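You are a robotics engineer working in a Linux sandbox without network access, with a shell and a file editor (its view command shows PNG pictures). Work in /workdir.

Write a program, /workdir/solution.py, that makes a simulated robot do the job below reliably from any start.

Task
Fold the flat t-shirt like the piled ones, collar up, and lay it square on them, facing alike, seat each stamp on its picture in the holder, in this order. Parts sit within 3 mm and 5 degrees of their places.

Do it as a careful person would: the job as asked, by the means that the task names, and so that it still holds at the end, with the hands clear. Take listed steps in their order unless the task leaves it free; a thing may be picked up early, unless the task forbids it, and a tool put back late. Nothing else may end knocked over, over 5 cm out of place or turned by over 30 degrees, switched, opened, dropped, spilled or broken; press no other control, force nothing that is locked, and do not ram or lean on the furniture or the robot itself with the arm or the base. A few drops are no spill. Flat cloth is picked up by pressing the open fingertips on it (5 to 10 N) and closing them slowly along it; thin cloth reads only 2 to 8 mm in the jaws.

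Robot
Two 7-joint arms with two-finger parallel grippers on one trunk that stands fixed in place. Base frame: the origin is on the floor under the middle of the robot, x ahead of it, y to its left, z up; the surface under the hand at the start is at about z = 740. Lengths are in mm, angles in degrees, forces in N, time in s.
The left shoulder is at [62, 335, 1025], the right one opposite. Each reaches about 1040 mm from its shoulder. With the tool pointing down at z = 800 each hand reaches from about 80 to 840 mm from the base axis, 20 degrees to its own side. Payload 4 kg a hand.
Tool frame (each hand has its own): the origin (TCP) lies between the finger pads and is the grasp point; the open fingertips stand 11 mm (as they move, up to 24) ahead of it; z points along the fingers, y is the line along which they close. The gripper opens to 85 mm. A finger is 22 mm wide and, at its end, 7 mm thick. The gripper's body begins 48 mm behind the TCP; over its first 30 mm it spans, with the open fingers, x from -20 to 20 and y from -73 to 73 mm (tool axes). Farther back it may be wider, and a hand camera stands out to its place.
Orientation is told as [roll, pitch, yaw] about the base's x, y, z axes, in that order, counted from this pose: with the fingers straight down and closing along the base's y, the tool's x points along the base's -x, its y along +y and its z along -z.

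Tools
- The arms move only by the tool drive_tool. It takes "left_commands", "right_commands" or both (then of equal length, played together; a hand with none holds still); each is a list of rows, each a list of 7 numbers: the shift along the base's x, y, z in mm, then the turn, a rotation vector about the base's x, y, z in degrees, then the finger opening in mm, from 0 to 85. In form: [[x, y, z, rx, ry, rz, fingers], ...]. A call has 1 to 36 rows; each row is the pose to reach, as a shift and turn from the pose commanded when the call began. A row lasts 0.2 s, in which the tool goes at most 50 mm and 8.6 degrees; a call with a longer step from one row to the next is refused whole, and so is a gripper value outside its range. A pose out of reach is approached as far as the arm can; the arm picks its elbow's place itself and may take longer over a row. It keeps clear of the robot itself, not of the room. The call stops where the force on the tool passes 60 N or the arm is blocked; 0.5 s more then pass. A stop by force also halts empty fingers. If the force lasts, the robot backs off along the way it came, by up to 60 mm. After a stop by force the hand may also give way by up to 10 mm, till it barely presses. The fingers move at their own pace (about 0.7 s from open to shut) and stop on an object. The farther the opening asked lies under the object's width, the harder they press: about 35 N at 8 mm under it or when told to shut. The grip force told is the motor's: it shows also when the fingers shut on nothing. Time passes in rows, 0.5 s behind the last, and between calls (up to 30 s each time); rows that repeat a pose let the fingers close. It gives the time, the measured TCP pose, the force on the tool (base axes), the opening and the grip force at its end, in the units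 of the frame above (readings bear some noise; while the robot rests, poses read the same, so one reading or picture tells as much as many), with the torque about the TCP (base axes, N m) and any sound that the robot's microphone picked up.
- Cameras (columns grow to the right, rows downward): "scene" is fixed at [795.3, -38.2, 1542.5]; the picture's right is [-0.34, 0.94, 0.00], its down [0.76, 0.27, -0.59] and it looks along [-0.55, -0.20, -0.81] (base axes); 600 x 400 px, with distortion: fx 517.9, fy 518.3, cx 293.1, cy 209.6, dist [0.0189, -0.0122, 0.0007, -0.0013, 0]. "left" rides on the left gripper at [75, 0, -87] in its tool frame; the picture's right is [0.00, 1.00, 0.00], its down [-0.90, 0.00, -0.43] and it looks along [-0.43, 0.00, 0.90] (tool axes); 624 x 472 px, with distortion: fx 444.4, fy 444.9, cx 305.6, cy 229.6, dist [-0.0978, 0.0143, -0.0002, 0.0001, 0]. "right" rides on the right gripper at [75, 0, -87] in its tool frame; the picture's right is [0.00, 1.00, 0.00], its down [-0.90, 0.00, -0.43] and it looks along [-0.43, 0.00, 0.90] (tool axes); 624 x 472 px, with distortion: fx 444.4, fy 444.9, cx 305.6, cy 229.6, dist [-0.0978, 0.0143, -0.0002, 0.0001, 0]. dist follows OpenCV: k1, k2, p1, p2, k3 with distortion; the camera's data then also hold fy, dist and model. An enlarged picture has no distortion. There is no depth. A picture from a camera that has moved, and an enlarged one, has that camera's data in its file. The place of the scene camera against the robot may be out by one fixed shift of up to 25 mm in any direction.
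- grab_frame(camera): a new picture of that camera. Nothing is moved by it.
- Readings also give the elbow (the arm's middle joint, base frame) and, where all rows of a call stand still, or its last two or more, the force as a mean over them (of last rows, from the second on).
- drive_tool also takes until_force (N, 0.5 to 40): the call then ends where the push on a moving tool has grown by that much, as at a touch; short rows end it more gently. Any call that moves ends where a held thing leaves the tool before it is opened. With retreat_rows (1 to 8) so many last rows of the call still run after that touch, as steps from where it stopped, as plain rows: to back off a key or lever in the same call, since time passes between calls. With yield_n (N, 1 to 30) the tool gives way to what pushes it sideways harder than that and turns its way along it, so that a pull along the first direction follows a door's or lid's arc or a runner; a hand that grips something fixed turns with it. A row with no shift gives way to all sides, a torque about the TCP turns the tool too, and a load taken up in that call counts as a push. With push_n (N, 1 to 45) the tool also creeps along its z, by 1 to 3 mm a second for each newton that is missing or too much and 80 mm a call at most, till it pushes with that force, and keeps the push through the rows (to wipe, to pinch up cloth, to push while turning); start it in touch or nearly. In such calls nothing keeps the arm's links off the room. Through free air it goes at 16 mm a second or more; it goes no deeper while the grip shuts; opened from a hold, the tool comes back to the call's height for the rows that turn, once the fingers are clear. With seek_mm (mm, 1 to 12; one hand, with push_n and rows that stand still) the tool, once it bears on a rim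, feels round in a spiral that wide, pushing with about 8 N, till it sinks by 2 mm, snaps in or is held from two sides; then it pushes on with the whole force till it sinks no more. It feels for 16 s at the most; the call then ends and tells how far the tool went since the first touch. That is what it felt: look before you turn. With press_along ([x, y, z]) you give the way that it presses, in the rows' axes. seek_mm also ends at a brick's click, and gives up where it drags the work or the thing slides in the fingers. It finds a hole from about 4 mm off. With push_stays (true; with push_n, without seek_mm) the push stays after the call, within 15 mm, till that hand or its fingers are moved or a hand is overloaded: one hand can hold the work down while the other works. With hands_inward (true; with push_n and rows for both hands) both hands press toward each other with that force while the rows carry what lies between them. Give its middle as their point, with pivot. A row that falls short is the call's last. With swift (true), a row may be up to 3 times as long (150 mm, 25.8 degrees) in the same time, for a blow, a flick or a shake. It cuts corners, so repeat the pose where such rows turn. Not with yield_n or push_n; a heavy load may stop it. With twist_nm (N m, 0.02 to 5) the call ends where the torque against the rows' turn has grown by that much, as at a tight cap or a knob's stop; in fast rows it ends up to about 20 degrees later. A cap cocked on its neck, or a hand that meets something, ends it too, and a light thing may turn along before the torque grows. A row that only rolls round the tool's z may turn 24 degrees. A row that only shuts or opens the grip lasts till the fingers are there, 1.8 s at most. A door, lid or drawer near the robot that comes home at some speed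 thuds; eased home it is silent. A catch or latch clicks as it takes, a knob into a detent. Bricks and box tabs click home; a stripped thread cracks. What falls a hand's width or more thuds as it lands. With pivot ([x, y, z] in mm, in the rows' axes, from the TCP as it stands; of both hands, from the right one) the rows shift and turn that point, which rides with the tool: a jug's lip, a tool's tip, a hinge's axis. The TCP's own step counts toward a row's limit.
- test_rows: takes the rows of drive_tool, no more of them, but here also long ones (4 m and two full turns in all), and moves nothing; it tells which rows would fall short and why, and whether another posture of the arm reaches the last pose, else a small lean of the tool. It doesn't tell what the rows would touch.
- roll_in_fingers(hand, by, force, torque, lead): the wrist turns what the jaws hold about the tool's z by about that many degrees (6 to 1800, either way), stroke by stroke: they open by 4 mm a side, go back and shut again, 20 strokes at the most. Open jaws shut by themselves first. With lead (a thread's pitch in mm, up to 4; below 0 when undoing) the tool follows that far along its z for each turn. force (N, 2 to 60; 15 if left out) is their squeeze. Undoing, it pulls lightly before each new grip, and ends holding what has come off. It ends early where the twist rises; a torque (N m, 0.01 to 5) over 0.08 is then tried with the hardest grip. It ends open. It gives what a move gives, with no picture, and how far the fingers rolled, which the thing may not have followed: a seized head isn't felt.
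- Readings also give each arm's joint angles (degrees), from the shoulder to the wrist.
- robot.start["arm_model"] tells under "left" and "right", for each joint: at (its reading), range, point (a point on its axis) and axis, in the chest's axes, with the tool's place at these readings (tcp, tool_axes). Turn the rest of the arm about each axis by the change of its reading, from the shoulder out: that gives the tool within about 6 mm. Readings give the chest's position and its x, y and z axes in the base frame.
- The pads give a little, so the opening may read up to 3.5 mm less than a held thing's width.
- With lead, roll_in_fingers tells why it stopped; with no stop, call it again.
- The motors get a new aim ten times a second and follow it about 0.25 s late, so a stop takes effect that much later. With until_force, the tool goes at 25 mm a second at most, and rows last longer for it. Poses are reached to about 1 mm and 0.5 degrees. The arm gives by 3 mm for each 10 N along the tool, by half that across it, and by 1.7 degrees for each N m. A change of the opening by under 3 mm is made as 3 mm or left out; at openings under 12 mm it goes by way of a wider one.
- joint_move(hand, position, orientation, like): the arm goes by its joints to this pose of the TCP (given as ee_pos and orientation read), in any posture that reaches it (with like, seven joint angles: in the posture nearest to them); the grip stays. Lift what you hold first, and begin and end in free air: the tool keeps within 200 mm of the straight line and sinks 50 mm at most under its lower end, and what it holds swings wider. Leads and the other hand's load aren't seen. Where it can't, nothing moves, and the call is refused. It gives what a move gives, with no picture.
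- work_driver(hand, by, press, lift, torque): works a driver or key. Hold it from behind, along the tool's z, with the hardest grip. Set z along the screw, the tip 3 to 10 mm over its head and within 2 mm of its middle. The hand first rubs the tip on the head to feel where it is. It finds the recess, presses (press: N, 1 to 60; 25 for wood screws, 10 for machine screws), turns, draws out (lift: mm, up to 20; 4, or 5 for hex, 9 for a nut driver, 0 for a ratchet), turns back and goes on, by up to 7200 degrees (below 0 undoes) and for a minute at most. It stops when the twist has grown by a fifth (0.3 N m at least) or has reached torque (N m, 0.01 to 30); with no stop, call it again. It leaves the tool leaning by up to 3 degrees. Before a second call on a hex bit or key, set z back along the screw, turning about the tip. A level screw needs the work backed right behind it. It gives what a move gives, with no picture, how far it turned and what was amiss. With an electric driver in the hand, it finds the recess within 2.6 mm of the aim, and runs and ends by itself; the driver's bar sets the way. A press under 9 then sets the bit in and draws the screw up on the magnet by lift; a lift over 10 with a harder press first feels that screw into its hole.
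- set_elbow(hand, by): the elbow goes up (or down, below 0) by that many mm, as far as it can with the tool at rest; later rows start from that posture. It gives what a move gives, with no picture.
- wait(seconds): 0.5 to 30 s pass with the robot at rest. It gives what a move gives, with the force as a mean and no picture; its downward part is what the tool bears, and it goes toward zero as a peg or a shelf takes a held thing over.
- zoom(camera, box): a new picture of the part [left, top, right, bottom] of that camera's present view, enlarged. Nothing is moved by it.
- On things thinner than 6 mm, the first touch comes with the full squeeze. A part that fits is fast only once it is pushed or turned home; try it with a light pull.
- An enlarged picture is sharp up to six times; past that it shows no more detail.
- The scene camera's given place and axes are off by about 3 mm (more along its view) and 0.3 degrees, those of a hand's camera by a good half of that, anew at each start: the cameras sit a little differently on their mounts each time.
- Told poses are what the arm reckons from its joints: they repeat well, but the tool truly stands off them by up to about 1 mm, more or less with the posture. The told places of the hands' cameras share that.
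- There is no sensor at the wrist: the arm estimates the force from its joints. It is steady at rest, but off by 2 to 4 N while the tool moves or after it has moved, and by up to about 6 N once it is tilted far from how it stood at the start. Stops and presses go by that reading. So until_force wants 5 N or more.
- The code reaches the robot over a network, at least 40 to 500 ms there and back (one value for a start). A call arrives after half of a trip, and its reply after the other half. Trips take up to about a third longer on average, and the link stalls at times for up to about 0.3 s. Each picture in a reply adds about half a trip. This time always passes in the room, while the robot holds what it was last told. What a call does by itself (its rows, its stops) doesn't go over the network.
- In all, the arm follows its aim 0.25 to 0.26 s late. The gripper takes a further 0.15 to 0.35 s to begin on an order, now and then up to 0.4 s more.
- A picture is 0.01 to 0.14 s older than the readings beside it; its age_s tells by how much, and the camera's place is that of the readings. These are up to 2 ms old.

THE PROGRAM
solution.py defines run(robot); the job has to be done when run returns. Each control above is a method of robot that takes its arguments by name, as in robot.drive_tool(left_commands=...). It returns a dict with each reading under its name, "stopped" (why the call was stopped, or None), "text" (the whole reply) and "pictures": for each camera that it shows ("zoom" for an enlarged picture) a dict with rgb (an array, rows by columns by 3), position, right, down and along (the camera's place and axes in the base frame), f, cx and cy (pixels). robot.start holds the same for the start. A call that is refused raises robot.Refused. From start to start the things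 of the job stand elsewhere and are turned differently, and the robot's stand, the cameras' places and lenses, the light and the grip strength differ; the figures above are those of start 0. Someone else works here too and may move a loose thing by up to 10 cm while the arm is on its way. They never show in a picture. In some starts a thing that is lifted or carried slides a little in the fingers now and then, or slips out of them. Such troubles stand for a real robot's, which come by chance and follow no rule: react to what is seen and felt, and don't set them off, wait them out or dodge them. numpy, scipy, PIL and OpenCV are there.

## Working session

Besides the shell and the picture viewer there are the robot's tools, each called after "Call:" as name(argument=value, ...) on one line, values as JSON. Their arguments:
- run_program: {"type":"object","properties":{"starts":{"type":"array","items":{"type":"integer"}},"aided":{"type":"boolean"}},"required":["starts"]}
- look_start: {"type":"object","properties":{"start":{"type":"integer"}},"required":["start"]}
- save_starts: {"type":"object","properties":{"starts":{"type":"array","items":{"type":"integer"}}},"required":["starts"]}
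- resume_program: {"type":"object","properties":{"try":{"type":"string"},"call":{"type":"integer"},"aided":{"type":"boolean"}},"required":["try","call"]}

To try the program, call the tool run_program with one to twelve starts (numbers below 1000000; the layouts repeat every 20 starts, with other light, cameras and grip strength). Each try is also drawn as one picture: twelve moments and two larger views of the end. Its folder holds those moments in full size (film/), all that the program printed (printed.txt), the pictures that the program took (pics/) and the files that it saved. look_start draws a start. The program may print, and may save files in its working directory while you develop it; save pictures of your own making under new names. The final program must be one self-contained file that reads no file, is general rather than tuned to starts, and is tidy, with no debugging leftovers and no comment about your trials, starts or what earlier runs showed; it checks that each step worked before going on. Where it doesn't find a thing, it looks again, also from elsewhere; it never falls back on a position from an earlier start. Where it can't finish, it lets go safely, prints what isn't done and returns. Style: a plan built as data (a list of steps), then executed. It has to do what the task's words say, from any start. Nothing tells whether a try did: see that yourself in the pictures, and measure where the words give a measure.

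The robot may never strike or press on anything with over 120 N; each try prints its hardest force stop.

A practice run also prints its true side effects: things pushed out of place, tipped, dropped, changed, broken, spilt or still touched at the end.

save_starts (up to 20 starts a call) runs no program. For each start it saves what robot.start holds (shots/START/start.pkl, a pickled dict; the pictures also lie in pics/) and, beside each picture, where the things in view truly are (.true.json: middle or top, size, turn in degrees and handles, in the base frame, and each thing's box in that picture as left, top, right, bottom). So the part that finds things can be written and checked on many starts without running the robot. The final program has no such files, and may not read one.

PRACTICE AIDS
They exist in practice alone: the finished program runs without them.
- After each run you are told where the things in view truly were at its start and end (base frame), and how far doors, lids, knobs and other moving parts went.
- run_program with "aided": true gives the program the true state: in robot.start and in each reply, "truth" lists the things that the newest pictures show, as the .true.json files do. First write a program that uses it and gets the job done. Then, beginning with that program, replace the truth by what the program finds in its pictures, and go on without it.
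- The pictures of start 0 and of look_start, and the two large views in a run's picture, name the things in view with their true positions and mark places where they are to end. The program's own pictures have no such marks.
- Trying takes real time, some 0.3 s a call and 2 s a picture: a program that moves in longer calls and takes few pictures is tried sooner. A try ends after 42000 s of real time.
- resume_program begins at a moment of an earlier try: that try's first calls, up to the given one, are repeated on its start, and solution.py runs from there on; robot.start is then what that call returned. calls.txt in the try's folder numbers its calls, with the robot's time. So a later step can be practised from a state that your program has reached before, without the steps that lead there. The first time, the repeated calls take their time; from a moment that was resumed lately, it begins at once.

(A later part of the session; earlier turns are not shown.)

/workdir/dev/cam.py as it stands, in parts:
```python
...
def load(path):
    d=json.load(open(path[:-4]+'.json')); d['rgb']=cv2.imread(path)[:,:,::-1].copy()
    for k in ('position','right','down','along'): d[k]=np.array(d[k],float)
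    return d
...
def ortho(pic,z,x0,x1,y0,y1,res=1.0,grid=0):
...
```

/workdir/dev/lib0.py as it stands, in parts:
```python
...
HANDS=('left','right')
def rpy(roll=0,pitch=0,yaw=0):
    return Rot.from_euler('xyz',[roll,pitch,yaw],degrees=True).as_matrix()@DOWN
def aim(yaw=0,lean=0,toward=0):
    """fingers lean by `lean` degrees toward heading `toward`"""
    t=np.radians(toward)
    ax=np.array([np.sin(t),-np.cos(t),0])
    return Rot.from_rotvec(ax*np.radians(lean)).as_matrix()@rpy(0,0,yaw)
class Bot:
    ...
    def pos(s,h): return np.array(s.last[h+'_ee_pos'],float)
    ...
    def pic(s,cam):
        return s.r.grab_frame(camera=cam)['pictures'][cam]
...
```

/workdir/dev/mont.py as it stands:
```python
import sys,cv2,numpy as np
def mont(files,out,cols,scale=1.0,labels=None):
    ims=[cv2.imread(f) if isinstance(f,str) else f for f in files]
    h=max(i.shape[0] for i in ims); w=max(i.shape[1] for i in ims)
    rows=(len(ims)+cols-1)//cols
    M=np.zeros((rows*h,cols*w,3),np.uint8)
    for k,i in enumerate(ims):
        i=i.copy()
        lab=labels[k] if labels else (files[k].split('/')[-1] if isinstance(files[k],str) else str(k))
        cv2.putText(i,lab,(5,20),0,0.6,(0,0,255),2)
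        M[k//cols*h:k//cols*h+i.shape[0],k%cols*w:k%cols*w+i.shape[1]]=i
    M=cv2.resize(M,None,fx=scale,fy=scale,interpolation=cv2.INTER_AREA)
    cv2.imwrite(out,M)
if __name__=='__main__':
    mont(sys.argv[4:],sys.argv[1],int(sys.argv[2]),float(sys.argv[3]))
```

```bash
cd /workdir; head -22 runs/004_start14/printed.txt | cut -c1-330; python3 dev/mont.py dev/m.jpg 3 0.7 runs/004_start14/film/0[1-6]*
```

```text
pre t=3 w2 l 600 200 1000, 0 -22 0, F 0 0 -1 op 39.6 | r 350 -100 1000, 0 -0 0, F -1 0 2 op 40.0 
   err 0 0 [230.9, 340.8, 1409.0] [43.9, -25.9, 1314.8] [-1.8, 24.4, -27.1, 91.6, 25.5, 48.0, 144.6] [95.6, 45.5, 104.4, 104.5, -43.8, 89.7, -165.2]
232 141 94 t=6 w3 l 623 218 891, 0 -22 -0, F -1 0 0 op 39.6 | r 298 67 899, 0 0 0, F -0 -2 2 op 40.0 
   err 95 201 [292.1, 336.0, 1376.1] [17.0, 85.9, 1070.2] [0.0, 33.8, -20.8, 98.2, 33.5, 32.3, 138.7] [97.9, 83.1, 118.9, 97.8, -78.3, 117.4, -175.2]
[]
232 141 -90 t=7 w4 l 630 152 918, 0 -22 -0, F 0 1 -1 op 39.6 | r 288 64 910, 0 0 0, F 1 -1 2 op 40.0 
   err 109 66 [296.0, 304.0, 1371.8] [9.0, 84.1, 1078.0] [7.8, 34.6, -21.4, 90.5, 32.8, 40.5, 134.2] [99.1, 82.0, 119.9, 98.4, -76.5, 118.0, -174.9]
[]
232 141 -94 t=8 w5 l 634 126 889, 0 -22 0, F 0 1 -0 op 39.6 | r 288 63 908, 0 0 0, F -0 -1 3 op 40.0 
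   err 119 116 [313.1, 281.0, 1357.0] [7.8, 85.0, 1077.1] [12.2, 38.1, -19.1, 89.9, 35.4, 38.2, 129.4] [99.2, 82.2, 119.7, 98.7, -76.5, 117.8, -174.7]
[]
232 141 90 t=9 w5 l 635 146 903, -0 -22 0, F 1 0 -1 op 39.6 | r 288 65 909, 0 0 0, F 0 -0 3 op 40.0 
   err 102 178 [306.1, 297.9, 1365.1] [6.9, 84.1, 1078.0] [8.7, 36.3, -20.8, 90.5, 34.2, 38.9, 132.6] [99.3, 82.0, 119.7, 98.3, -76.7, 117.8, -175.2]
[]
250 20 94 t=10 w5 l 642 139 878, 0 -22 -0, F 0 1 -0 op 39.6 | r 286 68 899, 0 0 0, F -1 -1 1 op 40.0 
   err 84 111 [321.0, 288.2, 1352.1] [3.8, 85.0, 1071.0] [10.5, 39.3, -19.1, 90.2, 36.0, 36.5, 130.3] [99.7, 82.9, 119.0, 98.9, -77.5, 117.2, -175.6]
[]
250 20 -90 t=10 w6 l 642 139 878, 0 -22 -0, F 1 1 -0 op 39.6 | r 286 68 900, 0 0 0, F 0 -1 1 op 40.0 stopped in row 1 (right hand): the arm was blocked (arm near the robot's body); the comman
   err 225 152 [321.0, 288.2, 1352.1] [4.1, 85.0, 1072.0] [10.4, 39.2, -19.1, 90.3, 36.1, 36.4, 130.2] [99.8, 82.9, 118.9, 98.9, -77.4, 117.1, -175.6]
['stops so far: 1', "stopped in row 1 (right hand): the arm was blocked (arm near the robot's body); the commanded pose is now the measured one"]
250 20 -94 t=11 w6 l 642 139 878, 0 -22 -0, F 0 1 -0 op 39.6 | r 286 67 899, 0 0 0, F 0 -1 1 op 40.0 stopped in row 1 (right hand): the arm was blocked (arm near the robot's body); the comman
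   err 228 174 [321.0, 288.2, 1352.1] [4.1, 85.0, 1072.0] [10.4, 39.2, -19.1, 90.2, 36.1, 36.5, 130.2] [99.8, 82.9, 118.9, 98.9, -77.4, 117.1, -175.6]
```

View /workdir/dev/m.jpg

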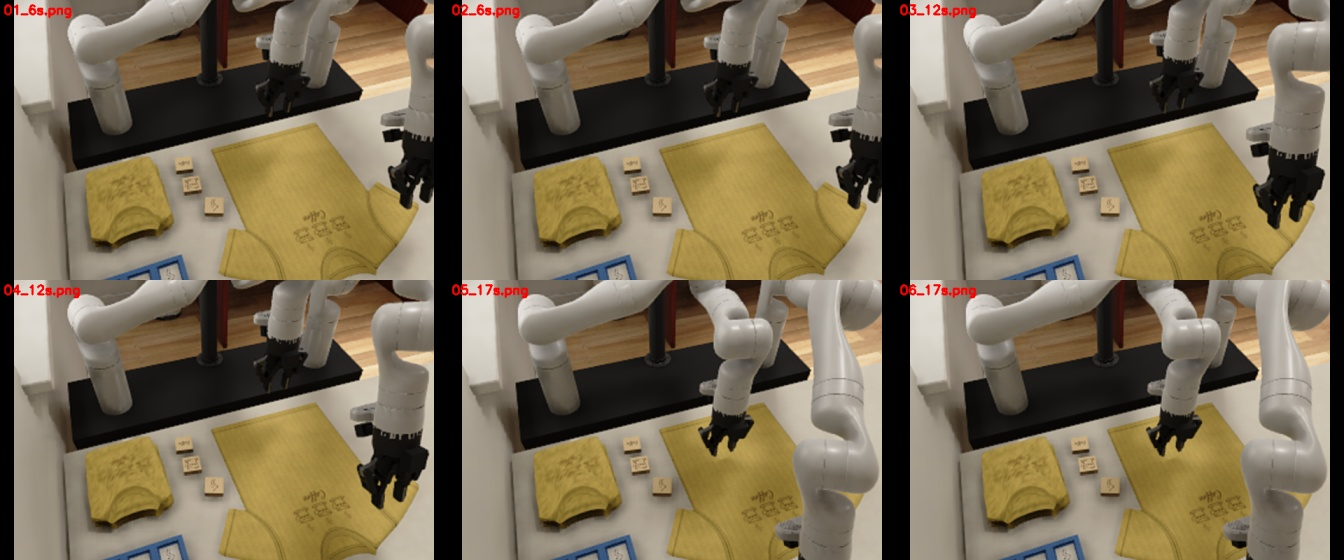

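```bash
cd /workdir; cat > dev/e2.py <<'E'
def run(robot):
    b=Bot(robot)
    def go(l,r,tag):
        b.go(dict(left=l,right=r),tag=tag)
        e=[np.linalg.norm(b.pos(h)-w[0]) for h,w in (('left',l),('right',r))]
        f=lambda v:' '.join('%.0f'%x for x in v)
        print('   err %.0f %.0f'%tuple(e),*[f(b.last[k])+' ;' for k in ('left_elbow','right_elbow','left_joint angles','right_joint angles')])
    go(([500,200,1050],aim(90),40),([450,-300,1050],aim(90),40),'pre')
    RL=aim(180,22,0); RR=aim(180,0,0)
    go(([600,200,1000],RL,40),([400,-250,1000],RR,40),'pre')
    go(([650,200,1000],RL,40),([300,-100,1000],RR,40),'pre')
    for x,y in [(232,141),(250,20),(385,115)]:
        for dy,z in [(94,800),(-90,960),(-94,800),(90,960)]:
            go(([x+410,y+dy,z],RL,40),([x+15,y+dy,z],RR,40),'%d %d %d'%(x,y,dy))
    b.pic('scene')
E
cat dev/lib0.py dev/e2.py > solution.py
```

```text
(no output)
```

Call:
run_program(starts=[14])

```text
start 14: the program ran to its end; ended at 39 s after 16 calls; force stops 0; side effects: none; picture: runs/005_start14/film.png
truly, at the start (base frame, mm): stamped yellow t-shirt middle [481.0, 70.0, 742.0], its own corners (two of the hem, then the upper outer ends) [[249.0, 237.0, 742.0], [250.0, -96.0, 742.0], [596.0, -182.0, 743.0], [596.0, 323.0, 743.0]], the middle of its top edge [684.0, 70.0, 742.0], 100% lying open; wooden coffee stamp middle [285.0, -183.0, 749.0], turned -100.0 degrees; wooden cup stamp middle [355.0, -182.0, 749.0], turned -99.0 degrees; wooden steam stamp middle [433.0, -148.0, 749.0], turned -110.0 degrees; blue stamp holder middle [560.0, -350.0, 747.0], turned -90.0 degrees; folded yellow t-shirt middle [349.0, -344.0, 771.0], turned -90.0 degrees; folded yellow t-shirt middle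 [359.0, -340.0, 750.0], turned -92.0 degrees; brown ink cube middle [670.0, -400.0, 749.0], turned -90.0 degrees
truly, at the end (base frame, mm): stamped yellow t-shirt middle [481.0, 70.0, 742.0], its own corners (two of the hem, then the upper outer ends) [[249.0, 237.0, 742.0], [250.0, -96.0, 742.0], [596.0, -182.0, 743.0], [596.0, 323.0, 743.0]], the middle of its top edge [684.0, 70.0, 742.0], 100% lying open; wooden coffee stamp middle [285.0, -183.0, 749.0], turned -100.0 degrees; wooden cup stamp middle [355.0, -182.0, 749.0], turned -99.0 degrees; wooden steam stamp middle [433.0, -148.0, 749.0], turned -110.0 degrees
 r 300 -100 1000, 0 0 -180, F 0 -1 2 op 40.0 
   err 1 1 247 263 1396 ; 91 -295 1443 ; 21 28 9 82 1 48 -14 ; 56 6 13 109 -1 65 -42 ;
232 141 94 t=11 w6 l 642 235 800, -0 22 180, F -0 1 0 op 40.5 | r 247 234 800, 0 0 -180, F 0 -1 1 op 40.0 
   err 0 1 335 257 1335 ; 141 -7 1282 ; 16 42 7 100 -0 16 -12 ; 77 52 11 72 -10 57 -65 ;
232 141 -90 t=14 w8 l 642 52 959, -0 22 180, F 0 0 -0 op 40.5 | r 247 52 960, 0 0 -180, F 1 -1 1 op 40.0 
   err 1 1 259 170 1359 ; 109 -189 1418 ; 40 37 17 75 0 50 -28 ; 73 21 12 98 -5 62 -59 ;
232 141 -94 t=16 w9 l 642 47 800, -0 22 180, F -0 2 -1 op 40.5 | r 246 47 800, 0 0 -180, F 0 0 3 op 40.0 
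   err 0 1 308 128 1298 ; 146 -101 1367 ; 40 49 16 85 -1 28 -31 ; 71 35 10 111 -10 35 -54 ;
232 141 90 t=19 w11 l 642 231 959, -0 22 180, F 0 0 -1 op 40.5 | r 247 231 960, 0 0 -180, F 1 -1 2 op 40.0 
   err 1 1 252 271 1394 ; 129 -53 1334 ; 18 28 10 90 -1 40 -10 ; 77 42 12 60 -8 78 -66 ;
250 20 94 t=21 w12 l 660 114 800, -0 22 180, F -0 1 -1 op 40.5 | r 265 114 800, 0 0 -180, F 0 -0 1 op 40.0 
   err 1 0 328 172 1308 ; 154 -69 1341 ; 32 48 13 88 -1 25 -24 ; 71 41 10 97 -9 43 -57 ;
250 20 -90 t=24 w13 l 660 -70 960, -0 22 180, F -0 1 0 op 40.5 | r 265 -70 960, 0 0 -180, F -0 -0 2 op 40.0 
   err 1 0 287 101 1296 ; 94 -271 1440 ; 46 50 18 51 -0 63 -37 ; 65 9 15 114 -3 57 -48 ;
250 20 -94 t=26 w14 l 660 -74 800, -0 22 180, F -0 1 0 op 40.5 | r 265 -74 799, 0 0 -180, F -1 -1 3 op 40.0 
   err 0 1 310 68 1240 ; 170 -163 1395 ; 47 59 17 62 -0 43 -40 ; 58 28 10 128 -11 25 -40 ;
250 20 90 t=28 w16 l 660 110 960, -0 22 180, F 0 -0 0 op 40.5 | r 265 110 960, 0 0 -180, F -1 0 2 op 40.0 
   err 0 0 268 200 1367 ; 120 -139 1395 ; 33 35 15 78 -1 47 -22 ; 74 28 14 86 -7 66 -58 ;
385 115 94 t=31 w17 l 796 209 800, -0 22 180, F 1 1 -0 op 40.5 | r 399 209 801, 0 0 -180, F -1 -2 0 op 40.0 
   err 1 1 409 242 1243 ; 227 -16 1249 ; 15 59 9 62 -5 39 -8 ; 63 58 12 59 -11 64 -51 ;
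385 115 -90 t=34 w19 l 796 26 961, -0 22 180, F 0 0 -0 op 40.5 | r 400 24 960, 0 0 -180, F -1 1 2 op 40.0 
   err 1 1 406 173 1206 ; 180 -164 1392 ; 25 65 -6 18 16 78 -28 ; 56 29 15 85 -8 67 -39 ;
385 115 -94 t=36 w20 l 795 21 800, -0 22 180, F 0 1 0 op 40.5 | r 400 20 799, 0 0 -180, F -1 -1 2 op 40.0 
   err 1 1 417 167 1177 ; 232 -110 1340 ; 25 69 -4 38 17 55 -34 ; 53 41 12 97 -11 43 -36 ;
385 115 90 t=39 w22 l 795 204 960, -0 22 180, F 1 2 0 op 40.5 | r 400 204 960, 0 0 -180, F 1 -0 2 op 40.0 
   err 1 1 394 330 1280 ; 215 -49 1297 ; 1 53 -30 48 33 64 -26 ; 62 50 13 46 -10 85 -53 ;
```

```bash
cd /workdir; cat runs/005_start14/printed.txt | grep -v '^[0-9p]' | cut -c1-330
```

```text
   err 1 1 212 312 1417 ; 146 -268 1432 ; 9 22 -11 80 4 79 70 ; 40 14 46 93 -10 77 -82 ;
   err 0 0 206 270 1415 ; 117 -296 1440 ; 24 22 10 92 3 45 -17 ; 36 9 27 107 -4 66 -8 ;
   err 1 1 247 263 1396 ; 91 -295 1443 ; 21 28 9 82 1 48 -14 ; 56 6 13 109 -1 65 -42 ;
   err 0 1 335 257 1335 ; 141 -7 1282 ; 16 42 7 100 -0 16 -12 ; 77 52 11 72 -10 57 -65 ;
   err 1 1 259 170 1359 ; 109 -189 1418 ; 40 37 17 75 0 50 -28 ; 73 21 12 98 -5 62 -59 ;
   err 0 1 308 128 1298 ; 146 -101 1367 ; 40 49 16 85 -1 28 -31 ; 71 35 10 111 -10 35 -54 ;
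   err 1 1 252 271 1394 ; 129 -53 1334 ; 18 28 10 90 -1 40 -10 ; 77 42 12 60 -8 78 -66 ;
   err 1 0 328 172 1308 ; 154 -69 1341 ; 32 48 13 88 -1 25 -24 ; 71 41 10 97 -9 43 -57 ;
   err 1 0 287 101 1296 ; 94 -271 1440 ; 46 50 18 51 -0 63 -37 ; 65 9 15 114 -3 57 -48 ;
   err 0 1 310 68 1240 ; 170 -163 1395 ; 47 59 17 62 -0 43 -40 ; 58 28 10 128 -11 25 -40 ;
   err 0 0 268 200 1367 ; 120 -139 1395 ; 33 35 15 78 -1 47 -22 ; 74 28 14 86 -7 66 -58 ;
   err 1 1 409 242 1243 ; 227 -16 1249 ; 15 59 9 62 -5 39 -8 ; 63 58 12 59 -11 64 -51 ;
   err 1 1 406 173 1206 ; 180 -164 1392 ; 25 65 -6 18 16 78 -28 ; 56 29 15 85 -8 67 -39 ;
   err 1 1 417 167 1177 ; 232 -110 1340 ; 25 69 -4 38 17 55 -34 ; 53 41 12 97 -11 43 -36 ;
   err 1 1 394 330 1280 ; 215 -49 1297 ; 1 53 -30 48 33 64 -26 ; 62 50 13 46 -10 85 -53 ;
```

```bash
cd /workdir
cat > dev/e3.py <<'E'
TIP=24.0
def shirt_truth(robot):
    t=[x for x in robot.start['truth'] if 'stamped' in x['name']][0]
    c=np.array(t['own_corners'])[:,:2]; o=(c[0]+c[1])/2
    u=np.array(t['neck'][:2])-o; u/=np.linalg.norm(u)
    return o,u
def zoom_at(b,P,half):
    pic=b.r.start['pictures']['scene']
    d=np.array(P)-pic['position']; z=d@pic['along']; x=pic['f']*d@pic['right']/z+pic['cx']; y=pic['f']*d@pic['down']/z+pic['cy']
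    r=half*pic['f']/z
    b.r.zoom(camera='scene',box=[int(max(0,x-r)),int(max(0,y-r*.75)),int(min(600,x+r)),int(min(400,y+r*.75))])
def run(robot):
    b=Bot(robot)
    o,u=shirt_truth(robot); v=np.array([-u[1],u[0]]); yaw=np.degrees(np.arctan2(u[1],u[0]))
    W=lambda a,c,z:np.array([*(o+a*u+c*v),740+z])
    R=dict(left=aim(180+yaw,22,yaw),right=aim(180+yaw))
    U=dict(left=410,right=16); Z=dict(left=4,right=0)
    def at(c,z,g,stretch=0,**k):
        return dict({h:(W(U[h]+(stretch if h=='left' else -stretch),c,z+Z[h])-TIP*R[h][:,2],R[h],g) for h in HANDS},**k)
    b.go(dict(left=([500,200,1050],aim(90),40),right=([450,-300,1050],aim(90),40)),dict(left=([600,200,1000],R['left'],40),right=([400,-250,1000],R['right'],40)))
    for s in (1,-1):
        b.go(at(s*94,120,40),at(s*94,25,40),at(s*94,7,40,step=10),tag='above')
        b.go(dict(left=(None,None,40),right=(None,None,40),n=4),dict(left=(None,None,0),right=(None,None,0),n=7),push_n=7,tag='pinch')
        zoom_at(b,W(220,0,0),330)
        b.go(at(s*-60,175,0,2),step=28,tag='lift')
        zoom_at(b,W(220,0,60),330)
        b.go(at(s*-10,140,0,2),at(s*60,50,0,2),step=25,tag='down')
        zoom_at(b,W(220,0,0),330)
        b.go(at(s*100,10,0,2),step=15,tag='lay')
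        b.go(at(s*100,10,20,2,n=3),at(s*104,40,20,2,step=15),at(s*104,200,20),tag='release')
        b.go(dict(left=(W(200,30,330),aim(180+yaw,25,yaw),85),right=([350,-250,1000],None,40)),tag='look')
        b.pic('left');zoom_at(b,W(220,0,0),330)
E
cat dev/lib0.py dev/e3.py > solution.py
```

```text
(no output)
```

Call:
run_program(starts=[6], aided=true)

```text
start 6: the program ran to its end; ended at 67 s after 25 calls; force stops 0; side effects: none; picture: runs/006_start6/film.png
truly, at the start (base frame, mm): stamped yellow t-shirt middle [591.0, 140.0, 742.0], its own corners (two of the hem, then the upper outer ends) [[370.0, 320.0, 742.0], [350.0, -13.0, 742.0], [691.0, -119.0, 743.0], [720.0, 385.0, 743.0]], the middle of its top edge [794.0, 128.0, 742.0], 100% lying open; wooden coffee stamp middle [366.0, -186.0, 749.0], turned -71.0 degrees; wooden cup stamp middle [435.0, -152.0, 749.0], turned -93.0 degrees; wooden steam stamp middle [546.0, -167.0, 749.0], turned -73.0 degrees; folded yellow t-shirt middle [458.0, -348.0, 771.0], turned -89.0 degrees; folded yellow t-shirt middle [468.0, -344.0, 750.0], turned -92.0 degrees; blue stamp holder middle [660.0, -350.0, 747.0], turned -90.0 degrees; brown ink cube middle [770.0, -400.0, 749.0], turned -90.0 degrees
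truly, at the end (base frame, mm): stamped yellow t-shirt middle [594.0, 131.0, 747.0], its own corners (two of the hem, then the upper outer ends) [[369.0, 202.0, 742.0], [365.0, 65.0, 742.0], [712.0, 125.0, 749.0], [689.0, 139.0, 741.0]], the middle of its top edge [792.0, 134.0, 742.0], 60% lying open; wooden coffee stamp middle [366.0, -186.0, 749.0], turned -71.0 degrees; wooden cup stamp middle [435.0, -152.0, 749.0], turned -93.0 degrees; wooden steam stamp middle [546.0, -167.0, 749.0], turned -73.0 degrees; folded yellow t-shirt middle [458.0, -348.0, 771.0], turned -89.0 degrees; folded yellow t-shirt middle [468.0, -344.0, 750.0], turned -92.0 degrees; blue stamp holder middle [660.0, -350.0, 747.0], turned -90.0 degrees
go t=5 w3 l 600 200 1000, 0 22 177, F -0 1 0 op 40.5 | r 400 -251 1000, 0 -0 177, F -1 -0 -1 op 40.0 
above t=10 w7 l 766 224 773, 0 22 176, F 0 -0 -2 op 40.5 | r 381 246 771, 0 -0 176, F -0 -0 1 op 40.0 
pinch t=20 w91 l 773 222 769, -0 22 176, F -0 1 7 op 3.5 | r 383 248 766, -0 0 177, F -0 -2 7 op 6.5 
lift t=22 w118 l 757 71 933, -0 21 177, F 2 0 -2 op 3.5 | r 369 91 932, 0 0 177, F -1 -1 -0 op 4.1 
down t=25 w140 l 766 189 817, 0 22 177, F 1 1 -2 op 3.5 | r 375 212 807, 0 0 177, F 0 -1 0 op 4.1 
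lay t=27 w157 l 768 229 776, 0 22 177, F -1 -0 -2 op 3.5 | r 379 252 770, 0 0 177, F 1 -2 4 op 4.1 
release t=32 w198 l 765 234 966, 0 22 177, F 1 -0 -1 op 19.7 | r 381 255 957, 0 0 176, F 0 -1 -1 op 20.0 
look t=36 w200 l 561 171 1070, 0 25 176, F 0 1 -1 op 85.3 | r 348 -252 993, 0 0 177, F -0 0 0 op 40.0 
above t=40 w207 l 755 36 773, -0 22 176, F 0 0 -1 op 40.5 | r 369 57 765, 0 0 177, F -1 -1 2 op 40.0 
pinch t=54 w323 l 761 35 768, -0 22 176, F -0 1 7 op 3.2 | r 370 58 766, -0 0 177, F 1 0 7 op 5.7 
lift t=56 w348 l 765 191 934, 0 22 177, F 0 -1 -2 op 3.2 | r 376 212 934, 0 -0 177, F 0 -1 -2 op 3.2 
down t=59 w368 l 758 71 809, 0 22 177, F -0 2 -1 op 3.2 | r 369 91 810, 0 -0 177, F 0 -1 -0 op 3.2 
lay t=60 w384 l 756 30 771, 0 22 177, F 1 0 0 op 3.2 | r 367 52 770, 0 0 177, F 0 -1 1 op 3.2 
release t=64 w400 l 753 26 959, 0 22 177, F 2 1 -1 op 19.7 | r 368 48 960, 0 0 177, F -0 -0 -0 op 20.5 
look t=66 w401 l 560 172 1063, 0 25 177, F 1 2 -2 op 85.3 | r 348 -251 996, 0 0 177, F 0 0 0 op 40.5
```

```bash
cd /workdir; ls runs/006_start6/pics/*.png; python3 dev/mont.py dev/m.jpg 4 0.62 $(ls runs/006_start6/pics/*.png | grep -v 000_); cat runs/006_start6/calls.txt | tr '\n' ';'
```

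```text
runs/006_start6/pics/000_left.png
runs/006_start6/pics/000_right.png
runs/006_start6/pics/000_scene.png
runs/006_start6/pics/006_zoom.png
runs/006_start6/pics/008_zoom.png
runs/006_start6/pics/011_zoom.png
runs/006_start6/pics/016_left.png
runs/006_start6/pics/017_zoom.png
runs/006_start6/pics/022_zoom.png
runs/006_start6/pics/024_zoom.png
runs/006_start6/pics/027_zoom.png
runs/006_start6/pics/032_left.png
runs/006_start6/pics/033_zoom.png
1 5.4 s drive_tool;2 9.7 s drive_tool;3 19.7 s drive_tool;4 19.9 s zoom;5 22.5 s drive_tool;6 22.7 s zoom;7 25.0 s drive_tool;8 25.2 s zoom;9 26.7 s drive_tool;10 32.3 s drive_tool;11 35.8 s drive_tool;12 35.9 s grab_frame;13 36.1 s zoom;14 39.8 s drive_tool;15 53.5 s drive_tool;16 53.6 s zoom;17 56.3 s drive_tool;18 56.4 s zoom;19 58.8 s drive_tool;20 58.9 s zoom;21 60.5 s drive_tool;22 63.6 s drive_tool;23 66.1 s drive_tool;24 66.2 s grab_frame;25 66.4 s zoom;
```

View /workdir/dev/m.jpg

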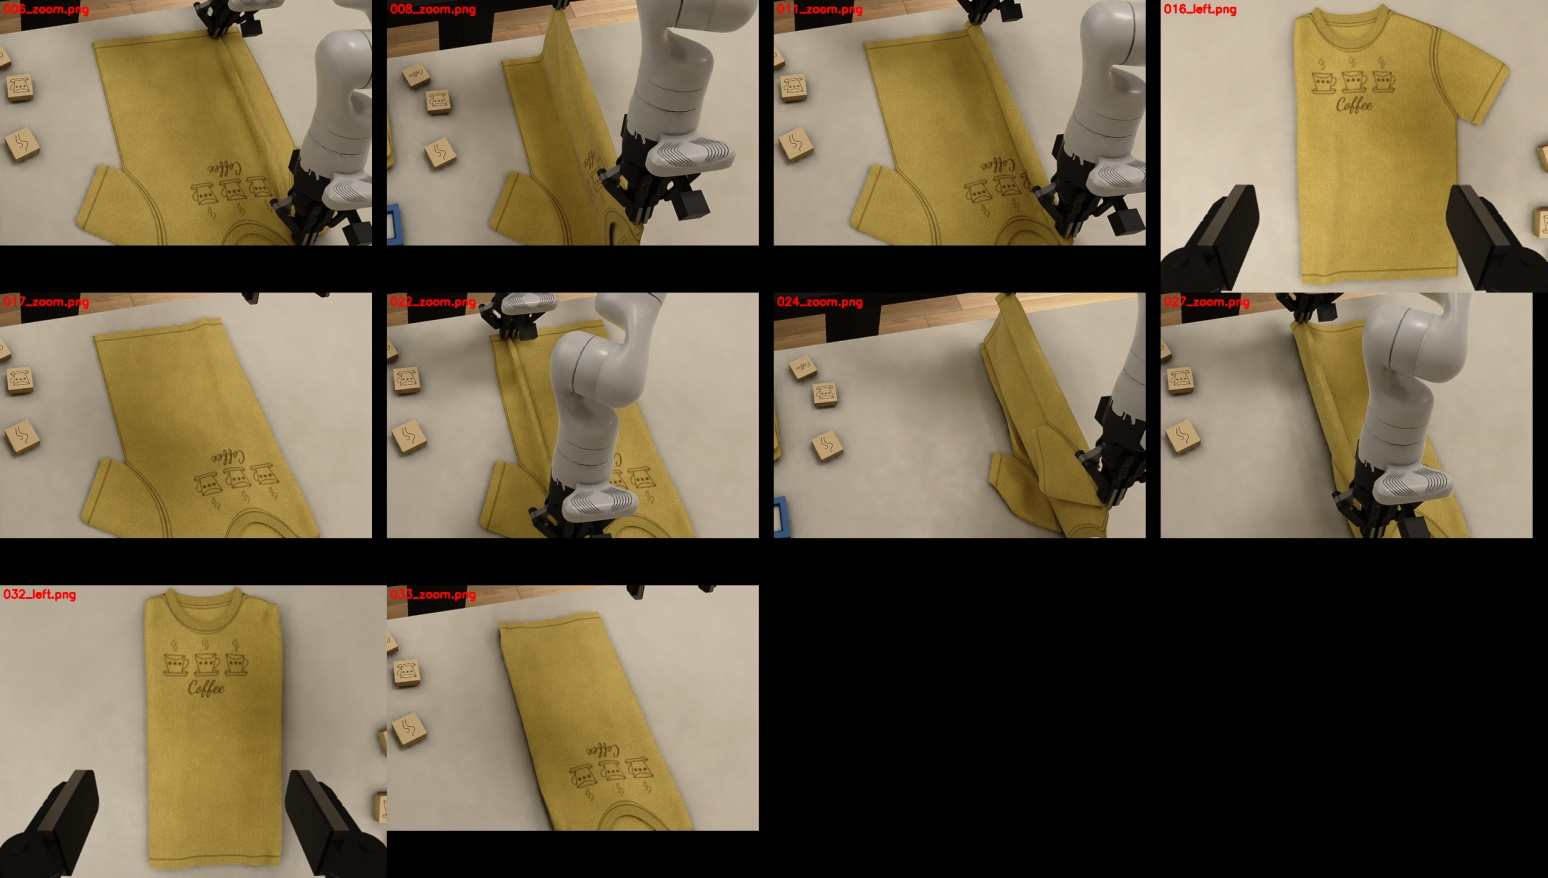

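```bash
cd /workdir
python3 - <<'E'
import sys,pickle; sys.path.insert(0,'dev')
from cam import *
from mont import mont
P='runs/006_start6/pics/'
a=ortho(load(P+'016_left.png'),745,330,850,-150,280,1,50)
b=ortho(load(P+'032_left.png'),748,330,850,-50,280,1,50)
ims=[]
for s in (3,4,8,10,12,16,19,5):
    d=pickle.load(open(f'shots/{s}/start.pkl','rb'))['pictures']
    rgb=cv2.GaussianBlur(d['right']['rgb'].astype(np.float32),(0,0),1.2)+4
    Y=(np.minimum(rgb[...,0],rgb[...,1])-rgb[...,2])/rgb[...,1]
    ims.append(cv2.resize(cv2.applyColorMap(np.clip(Y*300,0,255).astype(np.uint8),cv2.COLORMAP_JET),(344,260)))
g=np.vstack([np.hstack(ims[:4]),np.hstack(ims[4:])])
top=np.hstack([a,b]); top=np.pad(top,((0,0),(0,g.shape[1]-top.shape[1]),(0,0)))
cv2.imwrite('dev/m.jpg',np.vstack([top,g]))
E
```

```text
(no output)
```

View /workdir/dev/m.jpg

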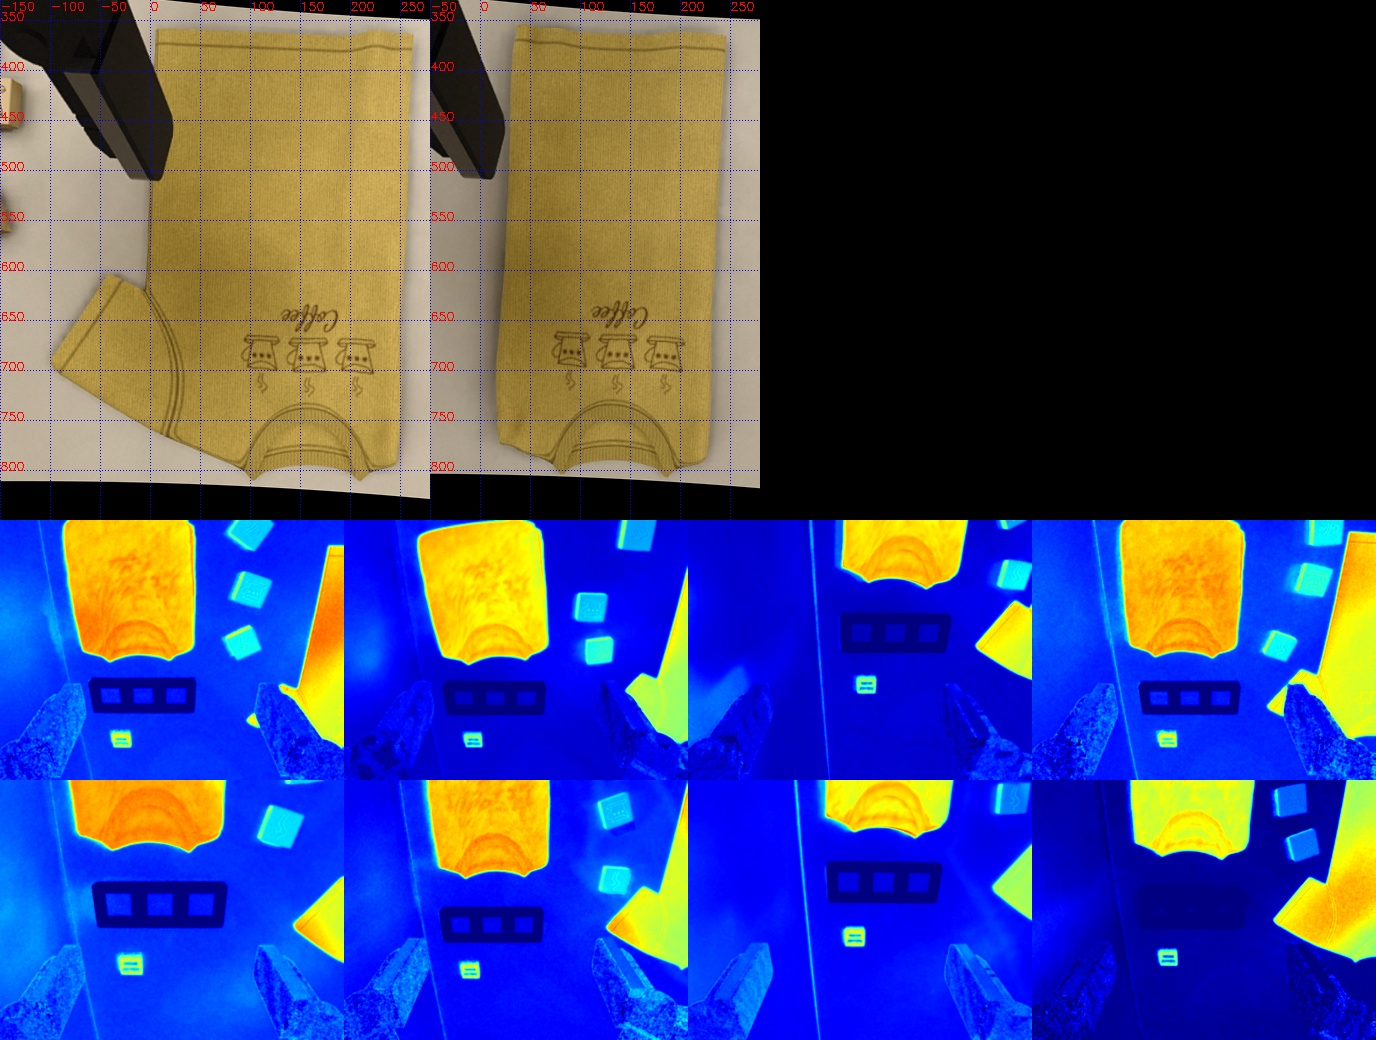

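```bash
cd /workdir; cat > dev/e4.py <<'E'
TIP=24.0
def turn(axis,deg): return Rot.from_rotvec(np.array([*axis,0.0])*np.radians(deg)).as_matrix()
def run(robot):
    b=Bot(robot)
    def frame(o,yaw):
        u=np.array([np.cos(np.radians(yaw)),np.sin(np.radians(yaw))]); v=np.array([-u[1],u[0]])
        def at(a,z,g,pitch=0,half=72,dv=0,**k):
            w={}
            for h,s,side in (('left',1,32),('right',-1,8)):
                R=turn(v,-pitch)@turn(u,-side)@rpy(0,0,270+yaw)
                w[h]=(np.array([*(np.array(o)+a*u+(s*half+dv)*v),740+z+11*np.sin(np.radians(side))])-TIP*R[:,2],R,g)
            return dict(w,**k)
        return at
    S=frame((364,140),-2.0); P=frame((458-114.5,-348),1.0)
    # look along the hem first
    b.go(dict(left=([400,200,1050],aim(220,10,0),40),right=([400,-250,1000],aim(225),40)))
    b.go(S(212,200,40),S(212,40,40),S(212,16,40,step=10),tag='above')
    b.pic('left'); b.pic('right')
    b.go(dict(left=(None,None,40),right=(None,None,40),n=3),dict(left=(None,None,0),right=(None,None,0),n=4),push_n=7,tag='pinch')
    robot.zoom(camera='scene',box=[200,130,600,400])
    b.go(S(212,130,0,10,73),step=25,tag='lift')
    robot.zoom(camera='scene',box=[200,130,600,400])
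    b.go(S(212,280,0,18,73),step=25,tag='lift')
    b.pic('scene')
    b.go(P(255,280,0,18,73),step=35,tag='carry')
    b.pic('scene');b.pic('left'); b.pic('right')
    b.go(P(255,42+215,0,18,73),P(190,42+160,0,14,73),P(110,42+90,0,5,73),step=20,tag='down')
    robot.zoom(camera='scene',box=[0,100,400,400])
    b.go(P(15,42+22,0,-10,73),step=18,tag='lay')
    robot.zoom(camera='scene',box=[0,100,400,400])
    b.go(P(15,42+22,24,-10,73,n=2),P(8,42+55,24,-10,73,step=15),P(30,42+180,24,-10,73),tag='release')
    b.go(dict(left=([450,50,1050],aim(250),40),right=([400,-330,1020],aim(180,20,0),85)),tag='look')
    b.pic('right');robot.zoom(camera='scene',box=[20,180,260,360])
    b.go(dict(right=([440,-200,870],aim(270,25,-90),85)),tag='look')
    b.pic('right')
E
cat dev/lib0.py dev/e4.py > solution.py
```

```text
(no output)
```

Call:
resume_program(try="runs/006_start6", call=25, aided=true)

```text
start 6: the program ran to its end; ended at 111 s after 24 calls; force stops 0; side effects: none; picture: runs/007_start6/film.png
truly, at the start (base frame, mm): stamped yellow t-shirt middle [591.0, 140.0, 742.0], its own corners (two of the hem, then the upper outer ends) [[370.0, 320.0, 742.0], [350.0, -13.0, 742.0], [691.0, -119.0, 743.0], [720.0, 385.0, 743.0]], the middle of its top edge [794.0, 128.0, 742.0], 100% lying open; wooden coffee stamp middle [366.0, -186.0, 749.0], turned -71.0 degrees; wooden cup stamp middle [435.0, -152.0, 749.0], turned -93.0 degrees; wooden steam stamp middle [546.0, -167.0, 749.0], turned -73.0 degrees; folded yellow t-shirt middle [458.0, -348.0, 771.0], turned -89.0 degrees; folded yellow t-shirt middle [468.0, -344.0, 750.0], turned -92.0 degrees; blue stamp holder middle [660.0, -350.0, 747.0], turned -90.0 degrees; brown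 ink cube middle [770.0, -400.0, 749.0], turned -90.0 degrees
truly, at the end (base frame, mm): stamped yellow t-shirt middle [445.0, -345.0, 786.0], its own corners (two of the hem, then the upper outer ends) [[531.0, -256.0, 787.0], [529.0, -440.0, 761.0], [517.0, -441.0, 786.0], [506.0, -312.0, 786.0]], the middle of its top edge [561.0, -332.0, 783.0], 36% lying open; wooden coffee stamp middle [366.0, -186.0, 749.0], turned -71.0 degrees; wooden cup stamp middle [435.0, -152.0, 749.0], turned -93.0 degrees; wooden steam stamp middle [546.0, -167.0, 749.0], turned -73.0 degrees; folded yellow t-shirt middle [458.0, -348.0, 771.0], turned -89.0 degrees; folded yellow t-shirt middle [468.0, -344.0, 750.0], turned -92.0 degrees; blue stamp holder middle [660.0, -350.0, 747.0], turned -90.0 degrees; brown ink cube middle [770.0, -400.0, 749.0], turned -90.0 degrees
go t=69 w397 l 400 200 1050, 6 8 -139, F 0 1 0 op 40.5 | r 401 -251 1000, -0 0 -135, F -1 -0 -0 op 40.5 
above t=73 w401 l 579 218 782, -0 -32 -92, F 1 0 -0 op 40.5 | r 574 64 781, 0 -8 -92, F -0 -1 -0 op 40.5 
pinch t=86 w531 l 580 206 770, -0 -32 -92, F -0 1 8 op 5.9 | r 575 62 767, -0 -8 -92, F -2 -1 8 op 3.2 
lift t=88 w558 l 574 219 891, 12 -32 -98, F 2 1 -2 op 5.1 | r 568 62 888, 10 -8 -94, F -0 -0 -1 op 3.2 
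lift t=90 w582 l 572 219 1041, 21 -30 -103, F 1 1 -2 op 4.9 | r 565 62 1039, 18 -8 -95, F 0 -1 -1 op 3.2 
carry t=94 w620 l 590 -258 1040, 21 -30 -100, F 2 1 -2 op 4.9 | r 592 -415 1039, 18 -8 -92, F 0 -0 -1 op 3.2 
down t=98 w668 l 449 -260 893, 6 -32 -92, F 2 0 -2 op 4.9 | r 452 -417 892, 5 -8 -90, F 1 0 1 op 3.2 
lay t=100 w706 l 360 -262 826, -12 -31 -83, F 1 0 -0 op 4.9 | r 362 -419 823, -10 -8 -88, F -0 0 -0 op 3.2 
release t=103 w733 l 374 -261 984, -12 -31 -83, F 1 1 -0 op 23.5 | r 378 -418 981, -10 -8 -88, F -0 -1 -1 op 24.0 
look t=107 w735 l 449 51 1045, -0 0 -110, F 0 1 -2 op 40.5 | r 399 -331 1015, -0 20 180, F -0 -2 -1 op 84.8 
look t=111 w738 l 449 51 1045, -0 0 -110, F 0 1 -2 op 40.5 | r 439 -201 864, 0 -25 -90, F -2 -0 -1 op 84.8
```

```bash
cd /workdir; python3 dev/mont.py dev/m.jpg 4 0.68 $(ls runs/007_start6/pics/*.png | grep -v 000_ | tail -12); ls runs/007_start6/pics/*.png | tr '\n' ' '; cat runs/007_start6/calls.txt | tr '\n' ';'
```

```text
runs/007_start6/pics/034_zoom.png runs/007_start6/pics/038_left.png runs/007_start6/pics/039_right.png runs/007_start6/pics/042_zoom.png runs/007_start6/pics/044_zoom.png runs/007_start6/pics/046_scene.png runs/007_start6/pics/048_scene.png runs/007_start6/pics/049_left.png runs/007_start6/pics/050_right.png runs/007_start6/pics/052_zoom.png runs/007_start6/pics/055_zoom.png runs/007_start6/pics/059_right.png runs/007_start6/pics/060_zoom.png runs/007_start6/pics/062_right.png 1 5.4 s drive_tool;2 9.7 s drive_tool;3 19.7 s drive_tool;4 19.9 s zoom;5 22.5 s drive_tool;6 22.7 s zoom;7 25.0 s drive_tool;8 25.2 s zoom;9 26.7 s drive_tool;10 32.3 s drive_tool;11 35.8 s drive_tool;12 35.9 s grab_frame;13 36.1 s zoom;14 39.8 s drive_tool;15 53.5 s drive_tool;16 53.6 s zoom;17 56.3 s drive_tool;18 56.4 s zoom;19 58.8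 s drive_tool;20 58.9 s zoom;21 60.5 s drive_tool;22 63.6 s drive_tool;23 66.1 s drive_tool;24 66.2 s grab_frame;25 66.4 s zoom;26 68.6 s drive_tool;27 72.8 s drive_tool;28 72.9 s grab_frame;29 73.2 s grab_frame;30 85.7 s drive_tool;31 85.9 s zoom;32 87.8 s drive_tool;33 88.0 s zoom;34 89.9 s drive_tool;35 90.0 s grab_frame;36 93.6 s drive_tool;37 93.8 s grab_frame;38 94.0 s grab_frame;39 94.2 s grab_frame;40 97.6 s drive_tool;41 97.7 s zoom;42 99.9 s drive_tool;43 100.0 s zoom;44 103.3 s drive_tool;45 107.1 s drive_tool;46 107.3 s grab_frame;47 107.5 s zoom;48 110.8 s drive_tool;49 111.0 s grab_frame;
```

View /workdir/dev/m.jpg

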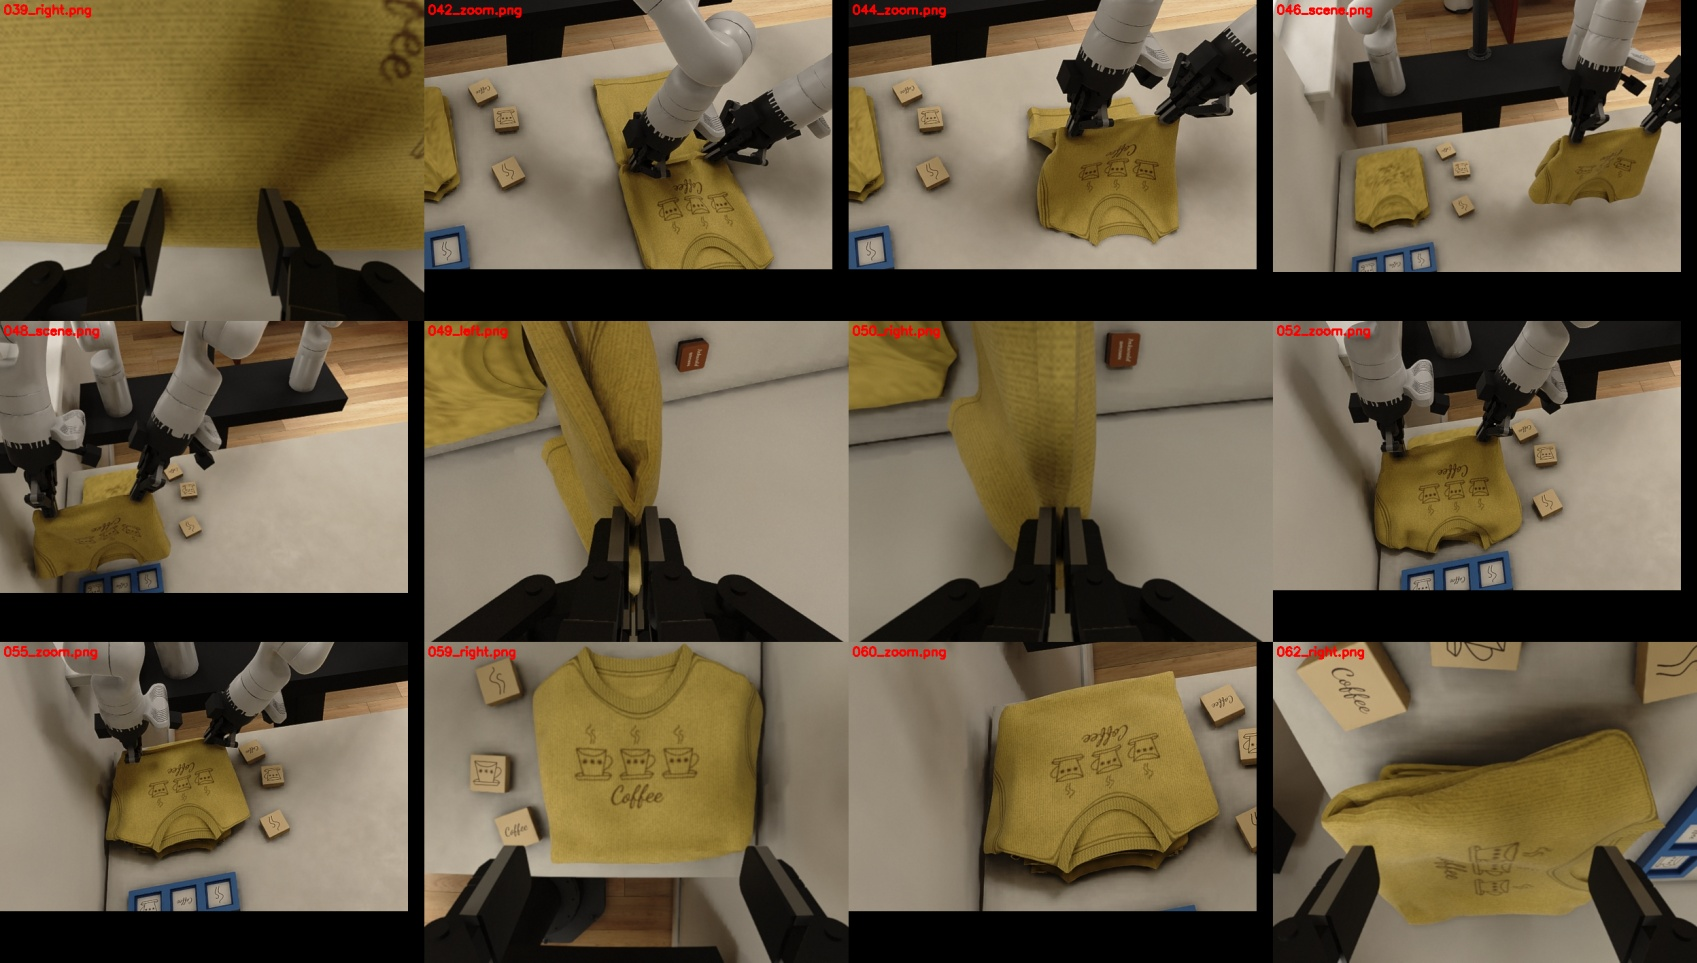

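```bash
cd /workdir
python3 - <<'E'
import sys,pickle; sys.path.insert(0,'dev')
from cam import *
P='runs/007_start6/pics/'
a=ortho(load(P+'059_right.png'),800,310,610,-510,-200,0.5,50)
f=lambda n,box:cv2.resize(cv2.imread(P+n)[box[1]:box[3],box[0]:box[2]],(600,600),interpolation=cv2.INTER_CUBIC)
cv2.imwrite('dev/m.jpg',np.hstack([a,f('044_zoom.png',(220,100,520,400)),f('046_scene.png',(360,120,600,360))]))
E
```

```text
(no output)
```

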